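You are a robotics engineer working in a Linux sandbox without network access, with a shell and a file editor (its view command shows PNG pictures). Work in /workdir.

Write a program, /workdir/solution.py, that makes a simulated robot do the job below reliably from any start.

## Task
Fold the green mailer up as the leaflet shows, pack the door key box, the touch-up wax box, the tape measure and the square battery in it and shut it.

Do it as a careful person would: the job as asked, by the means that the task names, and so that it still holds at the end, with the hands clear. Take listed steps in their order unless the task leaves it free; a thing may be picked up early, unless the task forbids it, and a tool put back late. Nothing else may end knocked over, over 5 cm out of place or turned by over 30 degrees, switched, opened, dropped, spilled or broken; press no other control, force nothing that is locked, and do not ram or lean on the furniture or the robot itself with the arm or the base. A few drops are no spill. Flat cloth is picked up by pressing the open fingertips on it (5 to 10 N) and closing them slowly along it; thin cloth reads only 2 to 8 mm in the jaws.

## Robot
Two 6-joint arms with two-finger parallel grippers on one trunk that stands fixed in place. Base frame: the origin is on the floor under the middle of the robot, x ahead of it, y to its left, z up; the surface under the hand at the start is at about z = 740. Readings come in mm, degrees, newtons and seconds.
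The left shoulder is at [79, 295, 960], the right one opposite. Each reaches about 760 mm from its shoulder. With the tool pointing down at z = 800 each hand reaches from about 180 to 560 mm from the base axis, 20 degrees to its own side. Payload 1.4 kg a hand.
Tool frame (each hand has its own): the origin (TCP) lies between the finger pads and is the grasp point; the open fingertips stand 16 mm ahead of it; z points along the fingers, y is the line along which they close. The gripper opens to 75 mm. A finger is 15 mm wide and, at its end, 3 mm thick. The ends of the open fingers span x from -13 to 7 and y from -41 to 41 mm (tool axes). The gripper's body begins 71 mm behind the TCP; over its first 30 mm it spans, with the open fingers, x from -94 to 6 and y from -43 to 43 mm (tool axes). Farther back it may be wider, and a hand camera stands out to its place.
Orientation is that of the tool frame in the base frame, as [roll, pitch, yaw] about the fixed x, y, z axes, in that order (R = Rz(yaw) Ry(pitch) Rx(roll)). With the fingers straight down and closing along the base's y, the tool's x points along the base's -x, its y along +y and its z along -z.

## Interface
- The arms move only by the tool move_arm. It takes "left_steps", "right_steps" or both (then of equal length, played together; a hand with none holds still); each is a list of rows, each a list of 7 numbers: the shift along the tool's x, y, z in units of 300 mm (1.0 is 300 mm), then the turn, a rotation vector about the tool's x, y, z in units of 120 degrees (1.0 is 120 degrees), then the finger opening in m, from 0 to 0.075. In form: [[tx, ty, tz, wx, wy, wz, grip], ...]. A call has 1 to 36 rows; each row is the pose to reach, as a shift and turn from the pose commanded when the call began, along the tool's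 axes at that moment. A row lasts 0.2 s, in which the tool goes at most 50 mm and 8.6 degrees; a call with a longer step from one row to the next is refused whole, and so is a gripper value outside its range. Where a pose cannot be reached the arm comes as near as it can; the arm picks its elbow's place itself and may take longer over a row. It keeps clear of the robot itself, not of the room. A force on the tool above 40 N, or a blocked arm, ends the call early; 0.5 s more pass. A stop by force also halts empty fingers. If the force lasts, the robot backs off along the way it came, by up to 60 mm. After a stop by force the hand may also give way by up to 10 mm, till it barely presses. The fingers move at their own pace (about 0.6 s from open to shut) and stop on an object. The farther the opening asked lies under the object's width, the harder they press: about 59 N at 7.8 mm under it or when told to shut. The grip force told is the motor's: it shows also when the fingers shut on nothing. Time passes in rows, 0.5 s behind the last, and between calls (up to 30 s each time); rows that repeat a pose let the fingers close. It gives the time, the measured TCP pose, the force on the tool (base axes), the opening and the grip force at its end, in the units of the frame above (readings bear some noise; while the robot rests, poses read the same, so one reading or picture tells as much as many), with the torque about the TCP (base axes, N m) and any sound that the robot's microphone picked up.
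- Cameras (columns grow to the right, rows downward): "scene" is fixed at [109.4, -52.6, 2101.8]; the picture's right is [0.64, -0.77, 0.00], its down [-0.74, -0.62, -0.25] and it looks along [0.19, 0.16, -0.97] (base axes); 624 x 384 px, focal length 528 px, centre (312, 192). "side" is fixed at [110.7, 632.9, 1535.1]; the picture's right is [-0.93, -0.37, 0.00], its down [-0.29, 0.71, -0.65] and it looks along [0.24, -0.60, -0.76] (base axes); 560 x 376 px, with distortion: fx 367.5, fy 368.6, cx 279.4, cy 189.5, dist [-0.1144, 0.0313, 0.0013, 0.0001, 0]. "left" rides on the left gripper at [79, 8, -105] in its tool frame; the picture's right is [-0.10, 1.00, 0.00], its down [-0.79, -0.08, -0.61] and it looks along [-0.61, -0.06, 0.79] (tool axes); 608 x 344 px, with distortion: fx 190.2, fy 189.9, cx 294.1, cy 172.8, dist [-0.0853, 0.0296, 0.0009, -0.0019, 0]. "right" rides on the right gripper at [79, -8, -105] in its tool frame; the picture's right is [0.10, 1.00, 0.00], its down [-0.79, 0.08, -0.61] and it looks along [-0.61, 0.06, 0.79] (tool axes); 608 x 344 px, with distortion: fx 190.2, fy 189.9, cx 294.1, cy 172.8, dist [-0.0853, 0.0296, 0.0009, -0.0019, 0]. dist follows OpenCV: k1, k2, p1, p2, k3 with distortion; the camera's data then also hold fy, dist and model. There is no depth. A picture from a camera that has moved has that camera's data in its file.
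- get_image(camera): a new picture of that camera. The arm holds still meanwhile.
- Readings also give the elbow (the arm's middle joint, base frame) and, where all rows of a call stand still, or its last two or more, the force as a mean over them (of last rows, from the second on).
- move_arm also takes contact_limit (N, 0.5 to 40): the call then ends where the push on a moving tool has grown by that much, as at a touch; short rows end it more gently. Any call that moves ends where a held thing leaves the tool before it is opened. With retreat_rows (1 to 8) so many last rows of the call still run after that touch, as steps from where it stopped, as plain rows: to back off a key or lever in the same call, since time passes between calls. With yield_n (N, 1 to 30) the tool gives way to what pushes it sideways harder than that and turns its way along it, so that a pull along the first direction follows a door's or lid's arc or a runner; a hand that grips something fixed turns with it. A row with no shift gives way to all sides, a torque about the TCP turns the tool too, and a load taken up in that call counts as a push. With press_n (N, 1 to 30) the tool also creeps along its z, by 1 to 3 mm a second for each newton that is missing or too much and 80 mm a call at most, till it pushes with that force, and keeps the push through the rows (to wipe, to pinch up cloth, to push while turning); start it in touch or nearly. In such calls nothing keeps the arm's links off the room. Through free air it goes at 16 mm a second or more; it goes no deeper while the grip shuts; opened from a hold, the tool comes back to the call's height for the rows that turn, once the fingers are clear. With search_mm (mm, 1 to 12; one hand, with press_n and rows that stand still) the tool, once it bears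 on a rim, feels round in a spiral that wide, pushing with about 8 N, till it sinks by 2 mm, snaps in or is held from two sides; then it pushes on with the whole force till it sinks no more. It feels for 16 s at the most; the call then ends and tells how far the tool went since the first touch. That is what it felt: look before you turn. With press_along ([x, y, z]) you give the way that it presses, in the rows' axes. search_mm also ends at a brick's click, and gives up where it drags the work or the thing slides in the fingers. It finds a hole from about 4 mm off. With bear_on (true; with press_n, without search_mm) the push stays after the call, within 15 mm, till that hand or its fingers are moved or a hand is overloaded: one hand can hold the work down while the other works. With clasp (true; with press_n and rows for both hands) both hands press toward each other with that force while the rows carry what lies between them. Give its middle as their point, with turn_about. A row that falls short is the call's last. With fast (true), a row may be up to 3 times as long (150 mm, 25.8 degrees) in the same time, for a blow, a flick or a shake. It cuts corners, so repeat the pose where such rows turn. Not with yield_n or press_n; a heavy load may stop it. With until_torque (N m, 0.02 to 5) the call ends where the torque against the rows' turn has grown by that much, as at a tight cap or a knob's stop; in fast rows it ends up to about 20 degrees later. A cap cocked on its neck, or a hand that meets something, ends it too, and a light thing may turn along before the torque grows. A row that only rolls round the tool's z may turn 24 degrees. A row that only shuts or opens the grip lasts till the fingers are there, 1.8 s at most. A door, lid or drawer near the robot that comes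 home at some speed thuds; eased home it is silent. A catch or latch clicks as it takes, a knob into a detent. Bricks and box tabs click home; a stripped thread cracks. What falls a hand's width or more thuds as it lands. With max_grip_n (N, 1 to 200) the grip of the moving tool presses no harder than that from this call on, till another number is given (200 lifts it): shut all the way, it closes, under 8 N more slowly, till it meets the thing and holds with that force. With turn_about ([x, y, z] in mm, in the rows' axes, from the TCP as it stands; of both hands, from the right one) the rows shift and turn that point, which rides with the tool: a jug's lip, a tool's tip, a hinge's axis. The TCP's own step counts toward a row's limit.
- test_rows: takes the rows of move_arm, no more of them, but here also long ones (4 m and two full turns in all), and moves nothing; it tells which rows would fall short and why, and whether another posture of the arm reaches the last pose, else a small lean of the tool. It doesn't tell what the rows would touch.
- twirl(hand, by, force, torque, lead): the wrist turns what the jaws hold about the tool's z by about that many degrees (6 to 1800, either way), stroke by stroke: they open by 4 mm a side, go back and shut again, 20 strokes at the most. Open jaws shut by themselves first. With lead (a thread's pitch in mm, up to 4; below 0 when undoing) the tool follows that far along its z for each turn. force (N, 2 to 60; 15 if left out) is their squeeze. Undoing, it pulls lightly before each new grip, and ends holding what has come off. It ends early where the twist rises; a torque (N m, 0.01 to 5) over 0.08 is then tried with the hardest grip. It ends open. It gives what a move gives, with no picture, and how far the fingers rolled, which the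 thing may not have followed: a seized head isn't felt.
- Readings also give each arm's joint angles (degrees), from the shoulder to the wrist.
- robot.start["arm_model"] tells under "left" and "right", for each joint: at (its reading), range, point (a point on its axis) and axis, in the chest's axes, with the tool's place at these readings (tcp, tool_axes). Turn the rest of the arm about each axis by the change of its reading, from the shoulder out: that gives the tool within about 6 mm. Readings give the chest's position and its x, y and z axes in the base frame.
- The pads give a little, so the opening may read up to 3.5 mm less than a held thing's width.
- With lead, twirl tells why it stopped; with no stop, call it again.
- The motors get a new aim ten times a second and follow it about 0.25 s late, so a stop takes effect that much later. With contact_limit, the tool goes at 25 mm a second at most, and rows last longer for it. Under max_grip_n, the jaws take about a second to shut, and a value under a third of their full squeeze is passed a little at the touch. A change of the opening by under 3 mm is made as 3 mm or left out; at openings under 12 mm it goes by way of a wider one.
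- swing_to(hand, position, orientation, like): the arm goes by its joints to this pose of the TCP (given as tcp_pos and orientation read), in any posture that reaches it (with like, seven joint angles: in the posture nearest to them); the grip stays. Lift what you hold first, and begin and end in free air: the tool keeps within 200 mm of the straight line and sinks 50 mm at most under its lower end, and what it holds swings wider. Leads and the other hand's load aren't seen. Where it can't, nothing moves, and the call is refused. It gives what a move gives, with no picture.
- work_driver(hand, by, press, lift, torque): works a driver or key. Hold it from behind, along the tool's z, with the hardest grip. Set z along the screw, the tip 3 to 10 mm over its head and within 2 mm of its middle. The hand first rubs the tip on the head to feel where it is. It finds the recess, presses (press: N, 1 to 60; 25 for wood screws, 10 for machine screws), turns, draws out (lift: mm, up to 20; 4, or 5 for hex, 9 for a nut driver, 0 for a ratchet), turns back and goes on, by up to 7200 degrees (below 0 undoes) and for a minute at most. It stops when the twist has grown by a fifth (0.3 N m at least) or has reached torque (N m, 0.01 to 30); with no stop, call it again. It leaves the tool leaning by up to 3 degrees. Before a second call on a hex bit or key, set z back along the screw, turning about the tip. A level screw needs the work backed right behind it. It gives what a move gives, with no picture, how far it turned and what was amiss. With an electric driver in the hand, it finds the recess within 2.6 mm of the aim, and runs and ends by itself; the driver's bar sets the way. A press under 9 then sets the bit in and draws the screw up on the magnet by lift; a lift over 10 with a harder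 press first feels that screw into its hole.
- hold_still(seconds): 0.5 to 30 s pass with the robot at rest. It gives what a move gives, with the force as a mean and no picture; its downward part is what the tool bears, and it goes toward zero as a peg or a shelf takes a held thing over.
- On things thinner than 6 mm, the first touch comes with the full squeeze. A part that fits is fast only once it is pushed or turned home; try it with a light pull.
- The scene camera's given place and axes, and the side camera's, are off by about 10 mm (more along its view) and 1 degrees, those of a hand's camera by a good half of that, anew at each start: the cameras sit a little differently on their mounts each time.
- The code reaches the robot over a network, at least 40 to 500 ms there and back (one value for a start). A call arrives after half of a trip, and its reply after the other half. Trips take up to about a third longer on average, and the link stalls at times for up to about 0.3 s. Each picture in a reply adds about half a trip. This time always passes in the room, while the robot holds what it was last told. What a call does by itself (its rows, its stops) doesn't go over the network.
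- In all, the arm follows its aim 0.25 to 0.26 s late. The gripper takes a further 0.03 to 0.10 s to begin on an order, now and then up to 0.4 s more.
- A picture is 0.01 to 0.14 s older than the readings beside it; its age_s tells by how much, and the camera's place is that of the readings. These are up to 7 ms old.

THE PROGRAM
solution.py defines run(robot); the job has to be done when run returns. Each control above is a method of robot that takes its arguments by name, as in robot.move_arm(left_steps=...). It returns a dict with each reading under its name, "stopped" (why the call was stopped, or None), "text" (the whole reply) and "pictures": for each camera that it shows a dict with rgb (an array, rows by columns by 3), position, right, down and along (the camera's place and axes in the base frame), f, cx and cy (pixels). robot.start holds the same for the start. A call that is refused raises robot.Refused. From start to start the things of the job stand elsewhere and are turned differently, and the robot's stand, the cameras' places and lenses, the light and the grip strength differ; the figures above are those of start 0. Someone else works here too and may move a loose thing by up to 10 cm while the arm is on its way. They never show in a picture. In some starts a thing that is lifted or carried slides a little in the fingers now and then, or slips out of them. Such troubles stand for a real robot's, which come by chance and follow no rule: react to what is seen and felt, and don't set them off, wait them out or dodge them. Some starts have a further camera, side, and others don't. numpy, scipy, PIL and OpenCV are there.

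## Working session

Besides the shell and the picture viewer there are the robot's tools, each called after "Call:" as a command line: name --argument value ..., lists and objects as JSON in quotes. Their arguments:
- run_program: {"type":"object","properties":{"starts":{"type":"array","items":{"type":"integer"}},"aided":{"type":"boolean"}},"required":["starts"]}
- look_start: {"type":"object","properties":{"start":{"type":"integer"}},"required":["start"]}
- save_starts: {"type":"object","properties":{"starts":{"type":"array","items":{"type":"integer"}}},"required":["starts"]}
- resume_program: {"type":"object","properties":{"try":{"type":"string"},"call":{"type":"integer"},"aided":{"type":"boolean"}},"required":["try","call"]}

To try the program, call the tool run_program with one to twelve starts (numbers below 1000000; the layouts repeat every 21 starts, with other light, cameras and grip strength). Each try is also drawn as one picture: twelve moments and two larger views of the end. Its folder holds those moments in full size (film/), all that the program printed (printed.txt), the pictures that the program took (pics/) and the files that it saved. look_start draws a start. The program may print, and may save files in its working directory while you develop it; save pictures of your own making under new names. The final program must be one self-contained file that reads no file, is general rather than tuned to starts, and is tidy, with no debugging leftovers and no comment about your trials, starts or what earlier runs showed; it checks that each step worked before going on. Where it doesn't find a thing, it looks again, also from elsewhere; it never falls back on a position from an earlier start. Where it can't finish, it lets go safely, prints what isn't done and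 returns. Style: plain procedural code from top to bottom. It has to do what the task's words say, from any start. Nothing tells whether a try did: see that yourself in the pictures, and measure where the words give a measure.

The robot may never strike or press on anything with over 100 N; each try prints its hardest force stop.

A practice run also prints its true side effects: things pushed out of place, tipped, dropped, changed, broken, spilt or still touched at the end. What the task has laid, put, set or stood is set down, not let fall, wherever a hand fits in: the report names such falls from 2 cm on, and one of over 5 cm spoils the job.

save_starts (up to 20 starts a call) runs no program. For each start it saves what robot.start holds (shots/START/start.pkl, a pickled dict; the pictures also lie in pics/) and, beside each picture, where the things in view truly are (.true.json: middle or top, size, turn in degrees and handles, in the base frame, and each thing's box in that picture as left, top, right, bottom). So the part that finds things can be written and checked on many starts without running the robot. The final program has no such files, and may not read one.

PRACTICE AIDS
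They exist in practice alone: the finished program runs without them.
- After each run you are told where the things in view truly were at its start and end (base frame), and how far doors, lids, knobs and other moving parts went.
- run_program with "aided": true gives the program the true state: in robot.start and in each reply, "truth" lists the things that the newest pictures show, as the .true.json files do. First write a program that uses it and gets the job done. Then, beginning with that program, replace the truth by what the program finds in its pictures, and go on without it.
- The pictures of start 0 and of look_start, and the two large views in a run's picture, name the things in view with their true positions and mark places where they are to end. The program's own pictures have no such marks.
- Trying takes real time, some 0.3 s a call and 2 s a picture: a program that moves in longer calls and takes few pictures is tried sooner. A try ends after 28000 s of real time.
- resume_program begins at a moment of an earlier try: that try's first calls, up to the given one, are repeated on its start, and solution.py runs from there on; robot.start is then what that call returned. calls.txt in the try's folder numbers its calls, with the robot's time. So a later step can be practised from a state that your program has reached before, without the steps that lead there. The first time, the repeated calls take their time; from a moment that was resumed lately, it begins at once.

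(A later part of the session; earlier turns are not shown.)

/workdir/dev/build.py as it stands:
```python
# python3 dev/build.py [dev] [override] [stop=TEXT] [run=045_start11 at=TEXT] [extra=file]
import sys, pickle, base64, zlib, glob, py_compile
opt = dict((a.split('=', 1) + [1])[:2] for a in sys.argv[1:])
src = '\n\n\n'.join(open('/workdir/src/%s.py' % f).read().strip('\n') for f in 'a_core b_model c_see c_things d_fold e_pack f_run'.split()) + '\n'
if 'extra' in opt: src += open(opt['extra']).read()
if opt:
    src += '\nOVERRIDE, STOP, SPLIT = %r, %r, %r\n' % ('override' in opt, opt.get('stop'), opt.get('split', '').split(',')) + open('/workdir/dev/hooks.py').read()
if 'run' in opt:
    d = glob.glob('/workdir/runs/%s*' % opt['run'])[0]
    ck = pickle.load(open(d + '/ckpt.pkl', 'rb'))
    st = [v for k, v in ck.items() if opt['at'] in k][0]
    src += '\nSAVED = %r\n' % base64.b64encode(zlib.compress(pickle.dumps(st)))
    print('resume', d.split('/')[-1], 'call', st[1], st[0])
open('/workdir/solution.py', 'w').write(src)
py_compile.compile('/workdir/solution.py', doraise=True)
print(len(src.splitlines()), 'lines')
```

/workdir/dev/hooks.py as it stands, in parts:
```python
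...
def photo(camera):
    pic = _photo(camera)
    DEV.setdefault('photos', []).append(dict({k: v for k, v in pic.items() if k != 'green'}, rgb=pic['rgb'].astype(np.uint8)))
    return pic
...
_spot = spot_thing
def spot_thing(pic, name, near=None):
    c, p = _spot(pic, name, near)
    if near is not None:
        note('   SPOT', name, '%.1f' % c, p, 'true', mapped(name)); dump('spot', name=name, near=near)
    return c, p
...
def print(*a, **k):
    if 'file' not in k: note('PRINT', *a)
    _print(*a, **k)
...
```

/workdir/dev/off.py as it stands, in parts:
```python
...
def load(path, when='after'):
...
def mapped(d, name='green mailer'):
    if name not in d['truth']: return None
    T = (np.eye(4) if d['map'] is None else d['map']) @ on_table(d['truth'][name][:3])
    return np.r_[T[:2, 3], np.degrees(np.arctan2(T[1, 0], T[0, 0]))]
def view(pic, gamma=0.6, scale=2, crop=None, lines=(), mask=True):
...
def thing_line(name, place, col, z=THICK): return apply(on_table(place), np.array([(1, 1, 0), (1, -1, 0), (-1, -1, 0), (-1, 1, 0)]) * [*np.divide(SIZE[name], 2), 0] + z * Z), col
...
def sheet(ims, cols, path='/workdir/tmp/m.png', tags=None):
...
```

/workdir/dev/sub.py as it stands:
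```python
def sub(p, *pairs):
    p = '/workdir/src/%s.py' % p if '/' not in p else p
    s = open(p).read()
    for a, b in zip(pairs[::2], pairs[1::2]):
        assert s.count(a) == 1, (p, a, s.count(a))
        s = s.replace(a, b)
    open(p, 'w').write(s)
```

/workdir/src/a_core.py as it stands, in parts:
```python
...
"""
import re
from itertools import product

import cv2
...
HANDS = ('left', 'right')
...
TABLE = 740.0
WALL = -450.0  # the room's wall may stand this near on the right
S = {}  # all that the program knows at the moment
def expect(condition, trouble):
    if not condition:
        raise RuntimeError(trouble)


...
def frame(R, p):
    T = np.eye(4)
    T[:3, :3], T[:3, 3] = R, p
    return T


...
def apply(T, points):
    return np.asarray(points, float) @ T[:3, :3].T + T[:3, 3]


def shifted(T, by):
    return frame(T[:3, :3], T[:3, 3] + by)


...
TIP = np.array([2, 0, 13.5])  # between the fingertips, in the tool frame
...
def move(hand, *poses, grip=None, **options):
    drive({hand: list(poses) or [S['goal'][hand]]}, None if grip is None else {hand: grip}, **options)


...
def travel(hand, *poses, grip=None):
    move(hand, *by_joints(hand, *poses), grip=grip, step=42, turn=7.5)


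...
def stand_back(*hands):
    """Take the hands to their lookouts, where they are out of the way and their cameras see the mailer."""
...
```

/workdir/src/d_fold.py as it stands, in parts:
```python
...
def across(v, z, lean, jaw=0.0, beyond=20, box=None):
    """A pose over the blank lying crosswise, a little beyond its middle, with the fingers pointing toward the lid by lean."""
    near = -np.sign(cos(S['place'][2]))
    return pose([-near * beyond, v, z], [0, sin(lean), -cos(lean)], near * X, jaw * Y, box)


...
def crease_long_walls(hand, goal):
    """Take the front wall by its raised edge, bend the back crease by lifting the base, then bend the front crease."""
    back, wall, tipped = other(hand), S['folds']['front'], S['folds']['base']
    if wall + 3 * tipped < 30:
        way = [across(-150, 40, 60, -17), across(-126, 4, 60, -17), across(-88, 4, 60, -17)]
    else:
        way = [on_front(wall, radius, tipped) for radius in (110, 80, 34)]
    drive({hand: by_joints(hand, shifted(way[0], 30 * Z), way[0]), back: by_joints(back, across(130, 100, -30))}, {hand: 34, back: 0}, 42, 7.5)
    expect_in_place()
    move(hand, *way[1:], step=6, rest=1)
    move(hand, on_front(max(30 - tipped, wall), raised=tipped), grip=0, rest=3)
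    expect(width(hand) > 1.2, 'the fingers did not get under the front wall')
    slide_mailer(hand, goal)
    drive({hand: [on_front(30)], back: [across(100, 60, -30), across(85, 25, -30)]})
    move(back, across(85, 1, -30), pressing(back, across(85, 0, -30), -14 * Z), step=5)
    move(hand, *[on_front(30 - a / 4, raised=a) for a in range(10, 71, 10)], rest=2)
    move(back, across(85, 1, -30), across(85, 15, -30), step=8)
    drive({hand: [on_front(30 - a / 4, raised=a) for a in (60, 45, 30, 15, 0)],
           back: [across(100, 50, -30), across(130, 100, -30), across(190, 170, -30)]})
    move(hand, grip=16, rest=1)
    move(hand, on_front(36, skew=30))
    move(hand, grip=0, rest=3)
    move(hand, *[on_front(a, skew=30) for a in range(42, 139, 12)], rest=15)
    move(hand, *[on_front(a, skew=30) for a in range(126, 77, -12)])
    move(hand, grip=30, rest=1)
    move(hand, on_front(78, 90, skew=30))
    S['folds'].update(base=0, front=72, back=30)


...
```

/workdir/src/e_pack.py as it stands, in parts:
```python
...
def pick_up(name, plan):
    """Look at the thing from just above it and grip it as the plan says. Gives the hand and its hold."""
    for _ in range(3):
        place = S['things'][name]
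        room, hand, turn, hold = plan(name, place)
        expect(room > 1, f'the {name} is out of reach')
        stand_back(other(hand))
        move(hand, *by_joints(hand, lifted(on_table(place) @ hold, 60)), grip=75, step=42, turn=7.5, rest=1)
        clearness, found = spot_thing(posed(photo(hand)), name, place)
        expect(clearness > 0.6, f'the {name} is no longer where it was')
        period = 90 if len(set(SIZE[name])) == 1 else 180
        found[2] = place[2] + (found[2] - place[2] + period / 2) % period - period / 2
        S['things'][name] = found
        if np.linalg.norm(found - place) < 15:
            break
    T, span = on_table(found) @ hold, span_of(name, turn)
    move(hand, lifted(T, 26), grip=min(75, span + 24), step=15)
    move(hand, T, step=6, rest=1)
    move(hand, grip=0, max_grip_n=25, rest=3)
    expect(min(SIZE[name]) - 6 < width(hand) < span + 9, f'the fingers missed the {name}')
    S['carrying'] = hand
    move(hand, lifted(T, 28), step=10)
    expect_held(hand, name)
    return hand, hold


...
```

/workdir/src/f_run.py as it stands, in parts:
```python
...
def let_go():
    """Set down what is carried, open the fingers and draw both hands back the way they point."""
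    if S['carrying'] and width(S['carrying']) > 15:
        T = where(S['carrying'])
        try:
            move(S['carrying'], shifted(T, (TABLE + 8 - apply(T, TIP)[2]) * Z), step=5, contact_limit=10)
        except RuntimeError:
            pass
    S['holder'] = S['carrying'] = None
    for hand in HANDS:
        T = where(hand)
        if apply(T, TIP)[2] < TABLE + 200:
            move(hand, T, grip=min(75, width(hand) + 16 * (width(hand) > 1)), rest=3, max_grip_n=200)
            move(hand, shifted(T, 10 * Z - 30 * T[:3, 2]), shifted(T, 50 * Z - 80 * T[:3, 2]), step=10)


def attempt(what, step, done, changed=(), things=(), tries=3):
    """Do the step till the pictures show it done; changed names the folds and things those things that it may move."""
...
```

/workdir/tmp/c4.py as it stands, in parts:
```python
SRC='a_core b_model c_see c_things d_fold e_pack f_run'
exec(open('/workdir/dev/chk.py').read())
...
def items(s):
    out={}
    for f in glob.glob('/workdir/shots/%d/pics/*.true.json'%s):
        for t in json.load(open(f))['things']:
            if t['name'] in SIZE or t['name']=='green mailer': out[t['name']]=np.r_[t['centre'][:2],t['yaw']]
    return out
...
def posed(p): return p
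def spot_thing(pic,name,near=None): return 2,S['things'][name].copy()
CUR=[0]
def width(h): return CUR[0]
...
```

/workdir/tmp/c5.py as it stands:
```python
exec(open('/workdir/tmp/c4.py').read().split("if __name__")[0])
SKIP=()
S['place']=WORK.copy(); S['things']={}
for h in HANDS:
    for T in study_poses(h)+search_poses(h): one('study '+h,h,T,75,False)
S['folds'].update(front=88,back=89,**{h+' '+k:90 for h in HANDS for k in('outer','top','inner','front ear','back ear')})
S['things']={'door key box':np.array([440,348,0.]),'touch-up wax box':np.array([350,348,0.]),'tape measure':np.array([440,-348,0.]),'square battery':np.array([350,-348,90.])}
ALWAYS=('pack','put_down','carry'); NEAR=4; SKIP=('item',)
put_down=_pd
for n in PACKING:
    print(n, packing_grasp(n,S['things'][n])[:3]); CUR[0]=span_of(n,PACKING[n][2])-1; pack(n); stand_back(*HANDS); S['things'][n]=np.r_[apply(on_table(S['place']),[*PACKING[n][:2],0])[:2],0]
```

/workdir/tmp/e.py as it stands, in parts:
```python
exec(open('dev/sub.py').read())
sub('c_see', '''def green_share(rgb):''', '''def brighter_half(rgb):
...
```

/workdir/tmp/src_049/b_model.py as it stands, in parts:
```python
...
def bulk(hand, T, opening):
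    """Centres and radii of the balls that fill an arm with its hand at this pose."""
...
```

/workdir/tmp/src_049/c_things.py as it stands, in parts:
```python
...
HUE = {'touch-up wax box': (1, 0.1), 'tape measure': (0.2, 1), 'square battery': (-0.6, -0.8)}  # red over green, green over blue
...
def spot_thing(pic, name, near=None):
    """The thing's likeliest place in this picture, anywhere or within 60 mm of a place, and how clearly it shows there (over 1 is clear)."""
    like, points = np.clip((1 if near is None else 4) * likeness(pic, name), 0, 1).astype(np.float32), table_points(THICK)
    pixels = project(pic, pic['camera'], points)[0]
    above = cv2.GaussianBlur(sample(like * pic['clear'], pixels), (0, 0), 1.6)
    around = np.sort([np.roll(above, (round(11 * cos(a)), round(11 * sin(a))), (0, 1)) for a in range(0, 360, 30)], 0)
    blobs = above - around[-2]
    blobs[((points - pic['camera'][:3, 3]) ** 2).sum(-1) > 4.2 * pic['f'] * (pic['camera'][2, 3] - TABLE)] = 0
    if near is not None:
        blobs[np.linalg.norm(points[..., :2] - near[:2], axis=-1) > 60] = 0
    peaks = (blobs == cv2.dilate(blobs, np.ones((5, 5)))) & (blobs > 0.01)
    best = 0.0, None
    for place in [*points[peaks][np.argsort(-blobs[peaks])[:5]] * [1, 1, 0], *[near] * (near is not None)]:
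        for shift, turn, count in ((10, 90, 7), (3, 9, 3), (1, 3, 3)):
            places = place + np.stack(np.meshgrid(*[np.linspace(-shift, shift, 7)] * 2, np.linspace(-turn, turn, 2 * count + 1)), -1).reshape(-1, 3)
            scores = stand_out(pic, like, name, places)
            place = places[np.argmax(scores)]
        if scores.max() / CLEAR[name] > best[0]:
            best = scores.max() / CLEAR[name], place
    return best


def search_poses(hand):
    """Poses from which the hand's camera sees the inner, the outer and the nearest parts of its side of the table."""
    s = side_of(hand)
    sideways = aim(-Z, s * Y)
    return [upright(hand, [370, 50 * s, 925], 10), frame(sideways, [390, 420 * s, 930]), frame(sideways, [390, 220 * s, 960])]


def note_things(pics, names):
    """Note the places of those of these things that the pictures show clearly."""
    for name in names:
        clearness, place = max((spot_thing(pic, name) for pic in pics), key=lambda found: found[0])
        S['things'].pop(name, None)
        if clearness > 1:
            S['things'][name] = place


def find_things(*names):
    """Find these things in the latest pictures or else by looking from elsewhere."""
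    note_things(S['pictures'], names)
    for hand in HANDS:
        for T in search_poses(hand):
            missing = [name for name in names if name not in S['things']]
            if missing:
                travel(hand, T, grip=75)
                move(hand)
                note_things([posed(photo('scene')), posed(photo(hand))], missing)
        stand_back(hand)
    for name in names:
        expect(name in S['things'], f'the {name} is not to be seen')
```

```bash
cd /workdir; python3 - <<'E'
exec(open('dev/sub.py').read())
sub('d_fold', '''across(130, 100, -30), across(190, 170, -30)]})''', '''across(130, 100, -30), across(220, 200, -30)]})''')
sub('c_things', '''frame(sideways, [390, 420 * s, 930])''', '''frame(sideways, [390, max(420 * s, WALL + 110), 930])''')
open('src/b_model.py','a').write('''

def wall_gap(hand, T):
    centres, radii = bulk(hand, T, 75)
    return np.min(centres[:, 1] - radii) - WALL
''')
sub('f_run', '''        if apply(T, TIP)[2] < TABLE + 200:
            move(hand, T, grip=min(75, width(hand) + 16 * (width(hand) > 1)), rest=3, max_grip_n=200)
            move(hand, shifted(T, 10 * Z - 30 * T[:3, 2]), shifted(T, 50 * Z - 80 * T[:3, 2]), step=10)
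''', '''        if apply(T, TIP)[2] < TABLE + 200:
            way = [shifted(T, 10 * Z - 30 * T[:3, 2]), shifted(T, 50 * Z - 80 * T[:3, 2])]
            with suppress(RuntimeError):
                move(hand, T, grip=min(75, width(hand) + 16 * (width(hand) > 1)), rest=3, max_grip_n=200)
                move(hand, *[shifted(P, Y * max(0, min(0, wall_gap(hand, T)) - wall_gap(hand, P))) for P in way], step=10)
''', '''        try:
            move(S['carrying'], shifted(T, (TABLE + 8 - apply(T, TIP)[2]) * Z), step=5, contact_limit=10)
        except RuntimeError:
            pass
''', '''        with suppress(RuntimeError):
            move(S['carrying'], shifted(T, (TABLE + 8 - apply(T, TIP)[2]) * Z), step=5, contact_limit=10)
''')
sub('a_core', '''import re
''', '''import re
from contextlib import suppress
''')
E
cat tmp/s2.py; cat tmp/v11.py; ls runs/049_start9/*.pkl; python3 tmp/c4.py 20 3 10 12 18 2
```

```text
# re-run thing spotting offline
exec(open('/workdir/dev/off.py').read())
def err(n,p,t):
    if p is None or t is None: return 'None'
    per=90 if n=='tape measure' else 180
    return '%.0f/%.0f'%(np.linalg.norm(p[:2]-t[:2]),(p[2]-t[2]+per/2)%per-per/2)
for pat in sys.argv[1:]:
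  for f in sorted(glob.glob('runs/'+pat)):
    d=load(f); pics=list(map(posed,d['pics']))
    if d['kind']=='spot':
        n=d['name']; print(f[5:],n,*['%.1f %s |'%(c,err(n,p,mapped(d,n))) for g in (1,2,3) for c,p in [spot_thing(pics[-1],n,d['near'],g)]])
    else:
        print(f[5:],*['%s: %s ||'%(n.split()[-2][:3],' '.join('%s%.1f %s'%(q['name'][0],c,err(n,p,mapped(d,n))) for q in pics[:3] for c,p in [spot_thing(q,n)] if c>0.5)) for n in SIZE])
exec(open('/workdir/dev/off.py').read())
ims=[];tags=[]
name='touch-up wax box'
for f in sorted(glob.glob('runs/049_start9/survey*'))+sorted(glob.glob('runs/049_start9/find*')):
    d=load(f); t=mapped(d,name)
    for p in d['pics']:
        p=posed(p); px,dep=project(p,p['camera'],[*t[:2],757])
        if not(0<px[0]<p['green'].shape[1] and 0<px[1]<p['green'].shape[0]) or sample(p['clear'],px[None])[0]<0.5: continue
        c=sample(cv2.blur(p['rgb'],(3,3)),px[None])[0]; tb=sample(cv2.blur(p['rgb'],(3,3)),project(p,p['camera'],[t[0]-60,t[1]-10,740])[0][None])[0]
        r=spot_thing(p,name); r2=spot_thing(p,name,t); print(p['name'],c,tb,r,r2,t)
        ims.append(view(p,1,4,([*t[:2],750],260,220))); tags.append(p['name'])
sheet(ims[:10],5,tags=tags)
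runs/049_start9/cal_0033.pkl
runs/049_start9/find_0063.pkl
runs/049_start9/survey_0037.pkl
20
   tape measure [ 523. -140. -144.] room 16 right turn 90 lean 24 tilt 0 -> [ 510. -348.  -90.] True
   square battery [ 187. -117.   64.] room 12 right turn 270 lean -35 tilt 0 -> [ 350. -348.  180.] True
3
   touch-up wax box [ 446.  320. -113.] room 52 left turn 180 lean 24 tilt 0 -> [450. 348. 180.] True
   square battery [ 350. -247. -177.] room 27 right turn 180 lean 24 tilt 0 -> [ 350. -348.  180.] True
   tape measure [ 374. -161.  109.] room 28 right turn 0 lean 24 tilt 0 -> [ 470. -348.    0.] True
10
   door key box [394. 274.  -7.] room 41 left turn 0 lean 24 tilt 0 -> [390. 348.   0.] True
   touch-up wax box [ 287.  257. -134.] room 24 left turn 180 lean 12 tilt 0 -> [510. 348. 180.] True
   tape measure [ 425. -226.  115.] room 38 right turn 180 lean 24 tilt 0 -> [ 430. -348.   90.] True
12
   square battery [ 642. -276.  -44.] room 15 right turn 90 lean 33 tilt 0 -> [ 490. -348.  180.] True
   tape measure [ 342. -271.   27.] room 29 right turn 0 lean 24 tilt 0 -> [ 350. -348.    0.] True
   door key box [422. 254.  26.] room 51 left turn 0 lean 24 tilt 0 -> [430. 348.   0.] True
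   touch-up wax box [281. 152.  44.] room 15 left turn 0 lean 12 tilt 0 -> [350. 348.   0.] True
18
   door key box [373. 310. 110.] room 42 left turn 180 lean 24 tilt 0 -> [370. 348. 180.] True
   tape measure [ 408. -279.   90.] room 26 right turn 0 lean 24 tilt 0 -> [ 410. -348.    0.] True
   square battery [ 654. -223.   89.] room 23 right turn 270 lean 33 tilt 0 -> [ 510. -348.   90.] True
2
   door key box [363. 311.  59.] room 41 left turn 0 lean 24 tilt 0 -> [370. 348.   0.] True
   touch-up wax box [527. 296.  35.] room 30 left turn 0 lean 24 tilt 0 -> [510. 348.   0.] True
   square battery [ 387. -222. -152.] room 38 right turn 90 lean 24 tilt 0 -> [ 390. -348.  180.] True
   tape measure [ 610. -193.   87.] room 22 right turn 270 lean 24 tilt 0 -> [ 510. -348.   90.] True
```

```bash
cd /workdir; cat > tmp/w1.py <<'E'
# gain study for global thing search
exec(open('/workdir/dev/off.py').read())
_lk=likeness; GAIN=[1]
def likeness(pic,name): return GAIN[0]*_lk(pic,name)
import collections
res=collections.defaultdict(list)
for r in sorted(glob.glob('runs/04[89]_*')):
    fs=sorted(glob.glob(r+'/survey_*'))[:1]+sorted(glob.glob(r+'/survey_*'))[14:15]+sorted(glob.glob(r+'/find_*'))
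    for f in fs:
        try: d=load(f)
        except Exception as e: continue
        if 'scene' not in S: continue
        pics=list(map(posed,d['pics']))
        for n in HUE:
            t=mapped(d,n)
            if t is None: continue
            line=[]
            for g in (1,2,4):
                GAIN[0]=g; tp=fp=0
                for q in pics:
                    c,p=spot_thing(q,n)
                    if p is None: continue
                    if np.linalg.norm(p[:2]-t[:2])<20: tp=max(tp,c)
                    else: fp=max(fp,c)
                line.append('%.1f/%.1f'%(tp,fp)); res[n,g].append((tp,fp))
            if n.startswith('touch') or any(float(l.split('/')[1])>0.7 for l in line): print(f[5:],n[:6],*line,flush=True)
for k,v in res.items():
    v=np.array(v); print(k,'tp min',np.sort(v[:,0])[:6],'fp max',np.sort(v[:,1])[-6:])
E
time python3 tmp/w1.py
```

```text
048_start0/survey_0037.pkl touch- 2.8/0.0 3.0/0.1 2.7/0.2
048_start0/find_0046.pkl touch- 3.0/0.2 3.4/0.4 2.8/0.7
048_start0/find_0070.pkl touch- 3.3/0.2 3.5/0.4 3.0/0.8
048_start11/survey_0037.pkl touch- 2.7/0.3 3.7/0.3 3.7/0.6
048_start11/survey_0241.pkl touch- 2.7/0.4 3.6/0.3 3.5/0.4
048_start15/survey_0037.pkl touch- 0.0/0.8 0.0/1.4 0.8/1.7
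048_start15/survey_0037.pkl tape m 0.0/0.5 1.7/0.8 1.4/1.4
048_start15/survey_0037.pkl square 2.4/0.3 4.8/0.5 6.1/1.1
048_start15/survey_0277.pkl touch- 0.0/0.5 0.0/0.9 3.3/0.9
048_start15/survey_0277.pkl tape m 1.4/0.4 1.8/0.8 1.7/1.5
048_start15/survey_0277.pkl square 3.0/0.2 5.7/0.4 6.5/0.9
048_start15/find_0055.pkl touch- 1.1/0.5 1.3/1.0 1.4/1.5
048_start15/find_0055.pkl tape m 2.2/0.5 2.9/1.0 3.0/1.4
048_start15/find_0055.pkl square 2.6/0.3 4.8/0.5 5.8/1.0
048_start15/find_0128.pkl touch- 2.5/0.5 3.6/0.9 3.6/1.3
048_start15/find_0128.pkl tape m 0.0/0.6 0.0/1.1 0.0/1.3
048_start15/find_0128.pkl square 0.0/0.2 0.0/0.5 0.0/1.0
048_start15/find_0448.pkl touch- 2.5/0.4 3.6/0.9 3.7/1.1
048_start15/find_0448.pkl tape m 0.0/0.4 0.0/0.7 0.0/1.2
048_start15/find_0448.pkl square 0.0/1.8 0.0/2.2 0.0/2.1
048_start15/find_0497.pkl touch- 2.4/0.4 3.5/0.8 3.8/1.1
048_start15/find_0497.pkl tape m 0.0/0.5 0.0/0.9 0.0/1.0
048_start15/find_0497.pkl square 0.0/1.5 0.0/1.8 0.0/1.7
048_start15/find_0510.pkl touch- 2.5/0.5 3.6/0.9 3.8/1.4
048_start15/find_0510.pkl tape m 0.0/0.5 0.0/1.0 0.0/1.6
048_start15/find_0510.pkl square 0.0/1.4 0.0/1.8 0.0/2.0
048_start15/find_0523.pkl touch- 2.5/0.5 3.6/1.0 3.7/1.7
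048_start15/find_0523.pkl tape m 0.0/0.4 0.0/0.8 0.0/1.3
048_start15/find_0523.pkl square 0.0/1.1 0.0/1.6 0.0/1.9
048_start15/find_0536.pkl touch- 2.5/0.6 3.6/1.0 3.7/1.3
048_start15/find_0536.pkl tape m 0.0/0.5 0.0/0.8 0.0/1.3
048_start15/find_0536.pkl square 0.0/1.5 0.0/1.9 0.0/2.1
048_start15/find_0549.pkl touch- 2.5/0.4 3.6/0.8 3.7/0.9
048_start15/find_0549.pkl tape m 0.0/0.4 0.0/0.8 0.0/1.2
048_start15/find_0549.pkl square 0.0/1.7 0.0/2.1 0.0/2.0
048_start20/survey_0037.pkl touch- 0.0/0.1 0.0/0.1 0.0/0.2
048_start20/find_0042.pkl touch- 2.7/0.1 3.2/0.1 2.7/0.3
048_start7/survey_0037.pkl touch- 2.0/0.2 2.5/0.4 2.0/0.7
048_start7/survey_0037.pkl tape m 0.8/0.3 1.2/0.6 1.2/1.0
048_start7/find_0042.pkl touch- 0.0/0.2 0.0/0.4 0.0/0.8
048_start7/find_0042.pkl tape m 2.1/0.3 0.0/1.4 0.0/1.4
048_start7/find_0042.pkl square 0.0/1.3 0.0/2.2 0.0/2.1
048_start8/survey_0037.pkl touch- 0.6/0.0 0.8/0.1 1.1/0.1
048_start8/find_0050.pkl touch- 3.0/0.2 3.4/0.3 2.8/0.6
048_start8/find_0050.pkl tape m 2.5/0.9 2.3/0.4 2.2/1.1
048_start8/find_0050.pkl square 2.8/0.9 4.6/1.3 5.1/1.5
049_start0/survey_0037.pkl touch- 2.8/0.1 3.0/0.1 2.7/0.2
049_start0/find_0046.pkl touch- 3.0/0.2 3.3/0.3 2.8/0.6
049_start0/find_0046.pkl tape m 2.0/0.2 2.4/0.4 2.1/0.8
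049_start1/survey_0037.pkl touch- 2.8/0.0 3.6/0.0 3.3/0.0
049_start1/survey_0037.pkl tape m 3.5/0.2 3.6/0.5 3.2/1.0
049_start1/survey_0238.pkl touch- 1.0/0.0 3.8/0.0 3.7/0.0
049_start1/survey_0238.pkl tape m 3.5/0.3 3.7/0.5 3.3/1.0
049_start1/survey_0238.pkl square 0.0/0.3 0.0/0.5 0.0/1.1
049_start1/find_0042.pkl touch- 3.1/0.0 3.7/1.0 3.5/0.0
049_start1/find_0042.pkl tape m 0.0/1.4 0.0/1.6 0.0/1.8
049_start1/find_0042.pkl square 2.2/0.2 3.3/0.4 3.7/0.9
049_start1/find_0095.pkl touch- 2.7/0.0 3.7/0.0 3.6/0.0
049_start1/find_0095.pkl tape m 0.0/1.4 0.0/1.6 0.0/1.7
049_start1/find_0095.pkl square 0.0/2.4 3.2/0.4 3.4/0.8
049_start1/find_0356.pkl touch- 2.7/0.0 3.7/0.0 3.6/0.0
049_start1/find_0356.pkl tape m 0.0/1.5 0.0/1.6 0.0/1.8
049_start1/find_0356.pkl square 0.0/2.7 0.0/3.3 3.7/0.9
049_start12/survey_0037.pkl touch- 1.9/1.0 2.5/0.0 1.7/0.0
049_start12/survey_0037.pkl tape m 3.7/0.3 3.5/0.5 3.1/1.0
049_start12/survey_0245.pkl touch- 2.4/0.7 3.4/0.8 3.1/0.9
049_start12/survey_0245.pkl tape m 2.3/0.2 2.1/0.4 1.5/0.8
049_start12/find_0106.pkl touch- 2.1/0.0 3.2/0.0 1.8/0.0
049_start12/find_0106.pkl tape m 1.4/1.3 1.3/1.5 0.0/1.6
049_start12/find_0106.pkl square 0.0/0.2 0.0/0.4 0.0/0.8
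049_start12/find_0376.pkl touch- 2.3/0.0 2.4/0.0 2.1/0.0
049_start12/find_0376.pkl tape m 1.7/1.3 1.5/1.6 0.0/1.6
049_start12/find_0376.pkl square 0.0/0.2 0.0/0.4 0.0/0.8
049_start15/survey_0037.pkl touch- 0.0/0.8 0.0/1.4 0.8/1.6
049_start15/survey_0037.pkl tape m 0.5/0.5 1.6/0.9 1.2/1.4
049_start15/survey_0037.pkl square 2.3/0.3 4.4/0.6 5.9/1.1
049_start15/survey_0262.pkl touch- 0.0/0.5 0.0/0.7 1.0/1.0
049_start15/survey_0262.pkl tape m 1.3/0.6 0.7/1.2 1.4/1.2
049_start15/survey_0262.pkl square 3.0/0.3 5.6/0.7 6.7/1.3
049_start15/find_0055.pkl touch- 1.1/0.5 1.3/1.0 1.5/1.3
049_start15/find_0055.pkl tape m 2.1/0.5 3.0/1.0 3.0/1.4
049_start15/find_0055.pkl square 2.7/0.3 4.8/0.5 5.7/2.6
049_start15/find_0124.pkl touch- 2.5/0.4 3.6/0.8 3.6/1.1
049_start15/find_0124.pkl tape m 0.0/0.5 0.0/0.8 0.0/1.3
049_start15/find_0124.pkl square 0.0/0.3 0.0/0.6 0.0/1.2
049_start15/find_0425.pkl touch- 2.4/0.5 3.5/0.9 3.7/1.1
049_start15/find_0425.pkl tape m 0.0/0.6 0.0/1.1 0.0/1.3
049_start15/find_0425.pkl square 0.0/0.2 0.0/0.5 0.0/1.0
049_start20/survey_0037.pkl touch- 0.0/0.1 0.0/0.1 0.0/0.2
049_start20/find_0042.pkl touch- 2.8/0.1 3.2/0.1 2.7/0.2
049_start3/survey_0037.pkl touch- 0.8/0.1 1.5/0.1 2.3/0.2
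049_start3/find_0042.pkl touch- 2.8/0.0 3.7/0.2 3.8/0.3
049_start3/find_0063.pkl touch- 2.6/0.0 3.7/0.0 3.8/0.0
049_start4/survey_0037.pkl touch- 2.8/0.3 2.7/0.6 2.0/1.1
049_start4/survey_0037.pkl tape m 0.0/0.6 2.3/0.6 2.3/1.3
049_start4/survey_0249.pkl touch- 3.2/0.4 3.8/0.8 3.9/0.9
049_start4/survey_0249.pkl tape m 2.9/0.3 3.4/0.5 2.9/1.0
049_start4/find_0055.pkl touch- 3.3/0.4 3.3/0.8 2.6/1.2
049_start4/find_0055.pkl tape m 1.5/0.5 1.5/0.9 1.0/1.8
049_start4/find_0055.pkl square 2.4/0.1 4.0/0.4 3.7/0.8
049_start4/find_0110.pkl touch- 2.8/0.2 3.0/0.4 3.1/0.8
049_start4/find_0422.pkl touch- 2.8/0.5 3.7/0.9 3.4/1.0
049_start4/find_0422.pkl tape m 2.1/0.4 3.2/0.8 2.4/1.5
049_start4/find_0422.pkl square 4.0/0.2 6.1/0.5 6.1/1.0
049_start7/survey_0037.pkl touch- 2.0/0.2 2.5/0.3 2.0/0.7
049_start7/survey_0037.pkl tape m 0.7/0.3 0.0/0.7 0.0/1.0
049_start7/survey_0242.pkl touch- 3.7/0.0 4.1/0.0 3.9/0.8
049_start7/find_0042.pkl touch- 0.0/0.2 0.0/0.5 0.0/0.9
049_start7/find_0042.pkl tape m 1.8/0.3 0.0/1.4 0.0/1.5
049_start7/find_0042.pkl square 0.0/1.2 2.2/0.4 0.0/2.4
049_start8/survey_0037.pkl touch- 0.6/0.0 0.8/0.1 1.0/0.1
049_start8/survey_0229.pkl touch- 1.4/0.0 2.5/0.0 3.3/0.1
049_start8/find_0050.pkl touch- 3.0/0.2 3.4/0.3 2.9/0.7
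049_start8/find_0050.pkl tape m 2.5/0.2 2.3/1.0 2.4/1.1
049_start8/find_0050.pkl square 2.8/0.8 4.6/1.0 5.1/1.0
049_start9/survey_0037.pkl touch- 0.0/0.1 0.0/0.2 0.0/0.5
049_start9/find_0063.pkl touch- 1.0/0.2 1.9/0.7 2.7/0.9
049_start9/find_0063.pkl tape m 2.7/0.5 3.3/0.7 3.1/1.1
('touch-up wax box', 1) tp min [0. 0. 0. 0. 0. 0.] fp max [0.5 0.6 0.7 0.8 0.8 1. ]
('touch-up wax box', 2) tp min [0. 0. 0. 0. 0. 0.] fp max [1.  1.  1.  1.  1.4 1.4]
('touch-up wax box', 4) tp min [0.  0.  0.  0.  0.  0.8] fp max [1.3 1.4 1.5 1.6 1.7 1.7]
('tape measure', 1) tp min [0. 0. 0. 0. 0. 0.] fp max [0.9 1.3 1.3 1.4 1.4 1.5]
('tape measure', 2) tp min [0. 0. 0. 0. 0. 0.] fp max [1.4 1.5 1.6 1.6 1.6 1.6]
('tape measure', 4) tp min [0. 0. 0. 0. 0. 0.] fp max [1.6 1.6 1.7 1.8 1.8 1.8]
('square battery', 1) tp min [0. 0. 0. 0. 0. 0.] fp max [1.5 1.5 1.7 1.8 2.4 2.7]
('square battery', 2) tp min [0. 0. 0. 0. 0. 0.] fp max [1.8 1.9 2.1 2.2 2.2 3.3]
('square battery', 4) tp min [0. 0. 0. 0. 0. 0.] fp max [2.  2.1 2.1 2.1 2.4 2.6]
real	5m26.412s
user	5m25.700s
sys	0m0.588s
```

```bash
cd /workdir; cat > tmp/w2.py <<'E'
exec(open('/workdir/dev/off.py').read())
ims=[];tags=[]
for f,n in (('049_start1/find_0042','tape measure'),('049_start1/find_0356','square battery'),('049_start12/find_0106','tape measure'),('049_start7/find_0042','square battery'),('048_start15/find_0448','square battery'),('049_start8/find_0050','square battery'),('049_start12/survey_0037','touch-up wax box'),('049_start15/survey_0037','touch-up wax box')):
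    d=load('runs/%s.pkl'%f); t=mapped(d,n)
    best=(0,)
    for k,q in enumerate(map(posed,d['pics'])):
        c,p=spot_thing(q,n)
        if p is not None and np.linalg.norm(p[:2]-t[:2])>20 and c>best[0]: best=(c,p,q,k)
    if len(best)>1:
        c,p,q,k=best; print(f,n,q['name'],k,len(d['pics']),c,p,t)
        ims.append(view(q,0.7,3,([*p[:2],750],300,260),lines=[thing_line(n,p,(255,0,0)),thing_line(n,t,(0,255,0))])); tags.append(f[4:]+n[:4]+q['name'])
sheet(ims,4,tags=tags)
E
python3 tmp/w2.py
```

```text
049_start1/find_0042 tape measure left 1 2 1.3739364803730971 [ 390.3 -290.7  -82.1] [ 393.6 -313.6   15.7]
049_start1/find_0356 square battery left 1 2 2.6756644950726165 [ 275.3 -318.7  -31.7] [ 268.5 -338.   -33.3]
049_start12/find_0106 tape measure left 1 2 1.3172927014725435 [ 349.7 -323.   -74.1] [ 352.3 -345.9   89.4]
049_start7/find_0042 square battery left 1 2 1.1860841823437989 [ 431.7 -300.3   56.3] [ 437.6 -320.2  -90.2]
048_start15/find_0448 square battery left 1 2 1.7709992702860415 [ 393.7 -324.    -2. ] [ 395.9 -345.6 -178.2]
049_start8/find_0050 square battery left 1 6 0.8489596342980409 [ 349.7 -328.3  -83. ] [ 342.4 -355.4   65.1]
049_start12/survey_0037 touch-up wax box right 2 3 0.9996284203565815 [287.  124.   19.9] [282.2 145.3  42.4]
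049_start15/survey_0037 touch-up wax box left 1 3 0.8346127061168198 [621.7 138.7  78.1] [646.6 129.5 -82.2]
```

View /workdir/tmp/m.png

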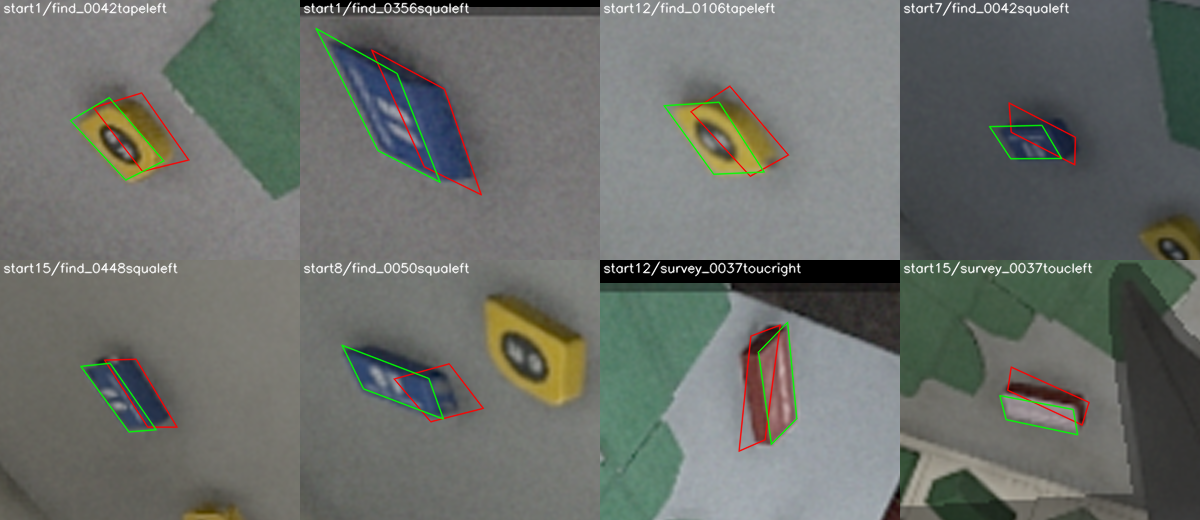

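```bash
cd /workdir; python3 - <<'E'
exec(open('dev/sub.py').read())
sub('c_things', '''def spot_thing(pic, name, near=None):''', '''def spot_thing(pic, name, gain, near=None):''',
'''np.clip((1 if near is None else 4) * likeness(pic, name), 0, 1)''', '''np.clip(gain * likeness(pic, name), 0, 1)''',
'''def note_things(pics, names):
    """Note the places of those of these things that the pictures show clearly."""
    for name in names:
        clearness, place = max((spot_thing(pic, name) for pic in pics), key=lambda found: found[0])
        S['things'].pop(name, None)
        if clearness > 1:
            S['things'][name] = place


def find_things(*names):
    """Find these things in the latest pictures or else by looking from elsewhere."""
    note_things(S['pictures'], names)
    for hand in HANDS:
        for T in search_poses(hand):
            missing = [name for name in names if name not in S['things']]
            if missing:
                travel(hand, T, grip=75)
                move(hand)
                note_things([posed(photo('scene')), posed(photo(hand))], missing)
        stand_back(hand)
    for name in names:
        expect(name in S['things'], f'the {name} is not to be seen')
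''', '''def note_things(pics, names, gain=1):
    """Note the places of those of these things that the pictures show clearly, and give the names of the others."""
    for name in names:
        clearness, place = max((spot_thing(pic, name, gain) for pic in pics), key=lambda found: found[0])
        S['things'].pop(name, None)
        if clearness > 1:
            S['things'][name] = place
    return [name for name in names if name not in S['things']]


def find_things(*names):
    """Find these things in the latest pictures, else by looking from elsewhere, else by their fainter signs in all of these."""
    pics = list(S['pictures'])
    missing = note_things(pics, names)
    for hand in HANDS:
        for T in search_poses(hand):
            if missing:
                travel(hand, T, grip=75)
                move(hand)
                pics += [posed(photo('scene')), posed(photo(hand))]
                missing = note_things(pics[-2:], missing)
        stand_back(hand)
    for gain in (2, 4):
        missing = note_things(pics, missing, gain)
    expect(not missing, f"the {' and the '.join(missing)} could not be seen")
''')
sub('e_pack', '''spot_thing(posed(photo(hand)), name, place)''', '''spot_thing(posed(photo(hand)), name, 4, place)''')
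s=open('dev/hooks.py').read()
s=s.replace("def spot_thing(pic, name, near=None):\n    c, p = _spot(pic, name, near)","def spot_thing(pic, name, gain, near=None):\n    c, p = _spot(pic, name, gain, near)")
open('dev/hooks.py','w').write(s)
s=open('tmp/c4.py').read().replace("def spot_thing(pic,name,near=None)","def spot_thing(pic,name,gain,near=None)"); open('tmp/c4.py','w').write(s)
E
python3 tmp/c1.py 1; python3 tmp/c5.py 2>&1 | grep -v "^study" | head -30; python3 dev/build.py dev
```

```text
lift_front_edge right
crease_long_walls right [379. -45.   0.]
overfold_long_walls right
turn_mailer left
   turn_mailer:172 (9 rows): L J6 2
   turn_mailer:173 (3 rows): L J6 -16
   turn_mailer:175 (3 rows): L J6 -6
lift_front_edge left
crease_long_walls left [379.  45. 180.]
overfold_long_walls left
turn_mailer right
   turn_mailer:172 (9 rows): R J6 2
   turn_mailer:173 (3 rows): R J6 -16
   turn_mailer:175 (3 rows): R J6 -6
         (1 rows): R wall 9
door key box (np.float64(47.322863382871304), 'left', 0)
Traceback (most recent call last):
  File "/workdir/tmp/c5.py", line 11, in <module>
    print(n, packing_grasp(n,S['things'][n])[:3]); CUR[0]=span_of(n,PACKING[n][2])-1; pack(n); stand_back(*HANDS); S['things'][n]=np.r_[apply(on_table(S['place']),[*PACKING[n][:2],0])[:2],0]
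                                                                                      ~~~~^^^
  File "<string>", line 155, in pack
KeyError: 'packed'
1775 lines
```

Call:
run_program --starts '[0,3,7,9,20,2,5,6,10,13,14,16]' --aided true

```text
start 0: the program ran to its end; ended at 1081 s after 532 calls; force stops 0; side effects: none; picture: runs/050_start0/film.png
truly, at the start (base frame, mm): green mailer middle [306.0, 79.0, 741.0], turned -109.0 degrees; door key box middle [444.0, 371.0, 748.0], turned -135.0 degrees; green mailer inside top [310.0, 78.0, 743.0], turned -109.0 degrees; touch-up wax box middle [242.0, 336.0, 748.0], turned 58.0 degrees; tape measure middle [434.0, -235.0, 748.0], turned 77.0 degrees; square battery middle [466.0, -160.0, 748.0], turned 101.0 degrees; green mailer right outer wall middle [268.0, -32.0, 741.0], turned to -0.0 degrees (shut 90.0, open 0.0); green mailer right wall top middle [257.0, -62.0, 741.0], turned to 0.0 degrees (shut 90.0, open 0.0); green mailer left wall top middle [355.0, 221.0, 741.0], turned to 0.0 degrees (shut 90.0, open 0.0); green mailer left outer wall middle [345.0, 190.0, 741.0], turned to -0.0 degrees (shut 90.0, open 0.0); green mailer left inner wall middle [366.0, 251.0, 741.0], turned to 0.0 degrees (shut 90.0, open 0.0); green mailer right inner wall middle [247.0, -92.0, 741.0], turned to 0.0 degrees (shut 90.0, open 0.0); green mailer left front ear middle [265.0, 209.0, 741.0], turned to -0.0 degrees (shut 90.0, open 0.0); green mailer right back ear middle [348.0, -50.0, 741.0], turned to 0.0 degrees (shut 90.0, open 0.0); green mailer right front ear middle [193.0, 3.0, 741.0], turned to -0.0 degrees (shut 90.0, open 0.0); green mailer left back ear middle [419.0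, 155.0, 741.0], turned to 0.0 degrees (shut 90.0, open 0.0)
truly, at the end (base frame, mm): green mailer middle [390.0, 3.0, 741.0], turned -91.0 degrees; door key box middle [397.0, 52.0, 751.0], turned 179.0 degrees; green mailer inside top [394.0, 3.0, 743.0], turned -91.0 degrees; touch-up wax box middle [398.0, 8.0, 751.0], turned -2.0 degrees; tape measure middle [409.0, -46.0, 751.0], turned 86.0 degrees; square battery middle [369.0, -43.0, 751.0], turned -89.0 degrees; green mailer right wall top middle [388.0, -82.0, 800.0], turned to 80.5 degrees (shut 90.0, open 0.0); green mailer left wall top middle [392.0, 89.0, 800.0], turned to 89.2 degrees (shut 90.0, open 0.0); green mailer right outer wall middle [388.0, -85.0, 771.0], turned to 89.6 degrees (shut 90.0, open 0.0); green mailer right inner wall middle [388.0, -78.0, 772.0], turned to 98.7 degrees (shut 90.0, open 0.0); green mailer right lid wing middle [389.0, -72.0, 776.0], turned to 93.3 degrees (shut 90.0, open 0.0); green mailer right back ear middle [418.0, -82.0, 769.0], turned to 89.5 degrees (shut 90.0, open 0.0); green mailer right front ear middle [358.0, -81.0, 769.0], turned to 89.5 degrees (shut 90.0, open 0.0); green mailer left outer wall middle [392.0, 92.0, 771.0], turned to 89.5 degrees (shut 90.0, open 0.0); green mailer left lid wing middle [392.0, 80.0, 776.0], turned to 91.6 degrees (shut 90.0, open 0.0); green mailer left inner wall middle [392.0, 85.0, 771.0], turned to 90.1 degrees (shut 90.0, open 0.0)
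truly, parts that move: green mailer right outer wall turns from 90 (shut) to 0 (open) degrees: -0 at the start, -0 to 90.7 on the way, 89.6 at the end; green mailer right wall top turns from 90 (shut) to 0 (open) degrees: 0 at the start, -0.1 to 83.7 on the way, 80.5 at the end; green mailer left wall top turns from 90 (shut) to 0 (open) degrees: 0 at the start, -0.1 to 98.3 on the way, 89.2 at the end; green mailer left outer wall turns from 90 (shut) to 0 (open) degrees: -0 at the start, -0.2 to 90.5 on the way, 89.5 at the end; green mailer left inner wall turns from 90 (shut) to 0 (open) degrees: 0 at the start, 0 to 100.9 on the way, 90.1 at the end; green mailer right inner wall turns from 90 (shut) to 0 (open) degrees: 0 at the start, 0 to 115.3 on the way, 98.7 at the end; green mailer left front ear turns from 90 (shut) to 0 (open) degrees: -0 at the start, -5 to 169.9 on the way, 89.5 at the end; green mailer right back ear turns from 90 (shut) to 0 (open) degrees: 0 at the start, -1.2 to 158.5 on the way, 89.5 at the end
The mailer is folded, packed and shut.

start 3: the program ran to its end; ended at 1214 s after 541 calls; force stops 0; side effects: none; picture: runs/050_start3/film.png
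truly, at the start (base frame, mm): green mailer middle [293.0, 137.0, 741.0], turned -99.0 degrees; door key box middle [244.0, 436.0, 748.0], turned 144.0 degrees; green mailer inside top [297.0, 137.0, 743.0], turned -99.0 degrees; touch-up wax box middle [446.0, 320.0, 748.0], turned -113.0 degrees; tape measure middle [374.0, -161.0, 748.0], turned 109.0 degrees; square battery middle [350.0, -247.0, 748.0], turned -177.0 degrees; green mailer right inner wall middle [264.0, -42.0, 741.0], turned to 0.0 degrees (shut 90.0, open 0.0); green mailer right wall top middle [269.0, -10.0, 741.0], turned to 0.0 degrees (shut 90.0, open 0.0); green mailer right outer wall middle [274.0, 21.0, 741.0], turned to -0.0 degrees (shut 90.0, open 0.0); green mailer right back ear middle [356.0, 17.0, 741.0], turned to 0.0 degrees (shut 90.0, open 0.0); green mailer right front ear middle [195.0, 43.0, 741.0], turned to -0.0 degrees (shut 90.0, open 0.0); green mailer left outer wall middle [312.0, 253.0, 741.0], turned to -0.0 degrees (shut 90.0, open 0.0); green mailer left wall top middle [317.0, 285.0, 741.0], turned to 0.0 degrees (shut 90.0, open 0.0); green mailer left back ear middle [391.0, 232.0, 741.0], turned to 0.0 degrees (shut 90.0, open 0.0); green mailer left inner wall middle [322.0, 317.0, 741.0], turned to 0.0 degrees (shut 90.0, open 0.0); green mailer left front ear middle [230.0, 258.0, 741.0], turned to -0.0 degrees (shut 90.0, open 0.0)
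truly, at the end (base frame, mm): green mailer middle [387.0, 2.0, 741.0], turned -90.0 degrees; door key box middle [395.0, 51.0, 751.0], turned 174.0 degrees; touch-up wax box middle [393.0, 8.0, 751.0], turned 180.0 degrees; tape measure middle [409.0, -48.0, 751.0], turned 89.0 degrees; square battery middle [366.0, -44.0, 751.0], turned -88.0 degrees; green mailer right wall top middle [387.0, -84.0, 800.0], turned to 77.8 degrees (shut 90.0, open 0.0); green mailer left wall top middle [387.0, 87.0, 800.0], turned to 90.4 degrees (shut 90.0, open 0.0); green mailer right outer wall middle [387.0, -87.0, 771.0], turned to 89.6 degrees (shut 90.0, open 0.0); green mailer right lid wing middle [388.0, -76.0, 776.0], turned to 89.4 degrees (shut 90.0, open 0.0); green mailer right inner wall middle [387.0, -80.0, 772.0], turned to 101.4 degrees (shut 90.0, open 0.0); green mailer left outer wall middle [387.0, 90.0, 771.0], turned to 89.5 degrees (shut 90.0, open 0.0); green mailer right back ear middle [417.0, -84.0, 769.0], turned to 89.5 degrees (shut 90.0, open 0.0); green mailer right front ear middle [356.0, -83.0, 769.0], turned to 89.5 degrees (shut 90.0, open 0.0); green mailer left lid wing middle [388.0, 77.0, 776.0], turned to 92.9 degrees (shut 90.0, open 0.0); green mailer left inner wall middle [387.0, 83.0, 771.0], turned to 88.9 degrees (shut 90.0, open 0.0); green mailer left back ear middle [417.0, 87.0, 769.0], turned to 89.5 degrees (shut 90.0, open 0.0)
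truly, parts that move: green mailer right inner wall turns from 90 (shut) to 0 (open) degrees: 0 at the start, 0 to 109.2 on the way, 101.4 at the end; green mailer right wall top turns from 90 (shut) to 0 (open) degrees: 0 at the start, -0.1 to 80.6 on the way, 77.8 at the end; green mailer right outer wall turns from 90 (shut) to 0 (open) degrees: -0 at the start, -0 to 90.7 on the way, 89.6 at the end; green mailer right back ear turns from 90 (shut) to 0 (open) degrees: 0 at the start, -1.1 to 155.5 on the way, 89.5 at the end; green mailer right front ear turns from 90 (shut) to 0 (open) degrees: -0 at the start, -3.7 to 172 on the way, 89.5 at the end; green mailer left outer wall turns from 90 (shut) to 0 (open) degrees: -0 at the start, -0 to 90.5 on the way, 89.5 at the end; green mailer left wall top turns from 90 (shut) to 0 (open) degrees: 0 at the start, 0 to 98.7 on the way, 90.4 at the end; green mailer left back ear turns from 90 (shut) to 0 (open) degrees: 0 at the start, -7.7 to 156.2 on the way, 89.5 at the end
The mailer is folded, packed and shut.

start 7: the program ran to its end; ended at 1011 s after 438 calls; force stops 0; side effects: none; picture: runs/050_start7/film.png
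truly, at the start (base frame, mm): green mailer middle [462.0, 6.0, 741.0], turned -107.0 degrees; door key box middle [593.0, 325.0, 748.0], turned 3.0 degrees; green mailer inside top [466.0, 5.0, 743.0], turned -107.0 degrees; touch-up wax box middle [627.0, 218.0, 748.0], turned -138.0 degrees; tape measure middle [536.0, -238.0, 748.0], turned 16.0 degrees; square battery middle [443.0, -317.0, 748.0], turned -90.0 degrees; green mailer left front ear middle [416.0, 134.0, 741.0], turned to -0.0 degrees (shut 90.0, open 0.0); green mailer front wall middle [383.0, 30.0, 741.0], turned to 0.0 degrees (shut 90.0, open 0.0); green mailer right front ear middle [353.0, -74.0, 741.0], turned to -0.0 degrees (shut 90.0, open 0.0); green mailer right wall top middle [419.0, -137.0, 741.0], turned to 0.0 degrees (shut 90.0, open 0.0); green mailer right inner wall middle [410.0, -168.0, 741.0], turned to 0.0 degrees (shut 90.0, open 0.0); green mailer right outer wall middle [429.0, -106.0, 741.0], turned to -0.0 degrees (shut 90.0, open 0.0); green mailer left outer wall middle [496.0, 119.0, 741.0], turned to -0.0 degrees (shut 90.0, open 0.0); green mailer left wall top middle [506.0, 150.0, 741.0], turned to 0.0 degrees (shut 90.0, open 0.0); green mailer left inner wall middle [515.0, 180.0, 741.0], turned to 0.0 degrees (shut 90.0, open 0.0); green mailer right back ear middle [509.0, -121.0, 741.0], turned to 0.0 degrees (shut 90.0, open 0.0)
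truly, at the end (base frame, mm): green mailer middle [403.0, 27.0, 741.0], turned -85.0 degrees; door key box middle [516.0, 350.0, 748.0], turned 0.0 degrees; green mailer inside top [407.0, 27.0, 743.0], turned -85.0 degrees; touch-up wax box middle [399.0, 349.0, 748.0], turned -179.0 degrees; tape measure middle [517.0, -341.0, 748.0], turned -89.0 degrees; square battery middle [434.0, -341.0, 748.0], turned -3.0 degrees; green mailer left lid wing middle [479.0, 131.0, 848.0], turned to 0.7 degrees (shut 90.0, open 0.0); green mailer right wall top middle [413.0, -97.0, 790.0], turned to 43.7 degrees (shut 90.0, open 0.0); green mailer right lid wing middle [495.0, -64.0, 848.0], turned to -1.2 degrees (shut 90.0, open 0.0); green mailer tuck flap middle [508.0, 35.0, 923.0], turned to 0.7 degrees (shut 90.0, open 0.0); green mailer right inner wall middle [411.0, -70.0, 803.0], turned to 65.7 degrees (shut 90.0, open 0.0); green mailer left inner wall middle [389.0, 208.0, 742.0], turned to -0.0 degrees (shut 90.0, open 0.0); green mailer left back ear middle [435.0, 115.0, 774.0], turned to 88.9 degrees (shut 90.0, open 0.0); green mailer left front ear middle [363.0, 110.0, 772.0], turned to 87.6 degrees (shut 90.0, open 0.0); green mailer left wall top middle [391.0, 176.0, 742.0], turned to -0.0 degrees (shut 90.0, open 0.0); green mailer left outer wall middle [394.0, 144.0, 742.0], turned to 0.3 degrees (shut 90.0, open 0.0)
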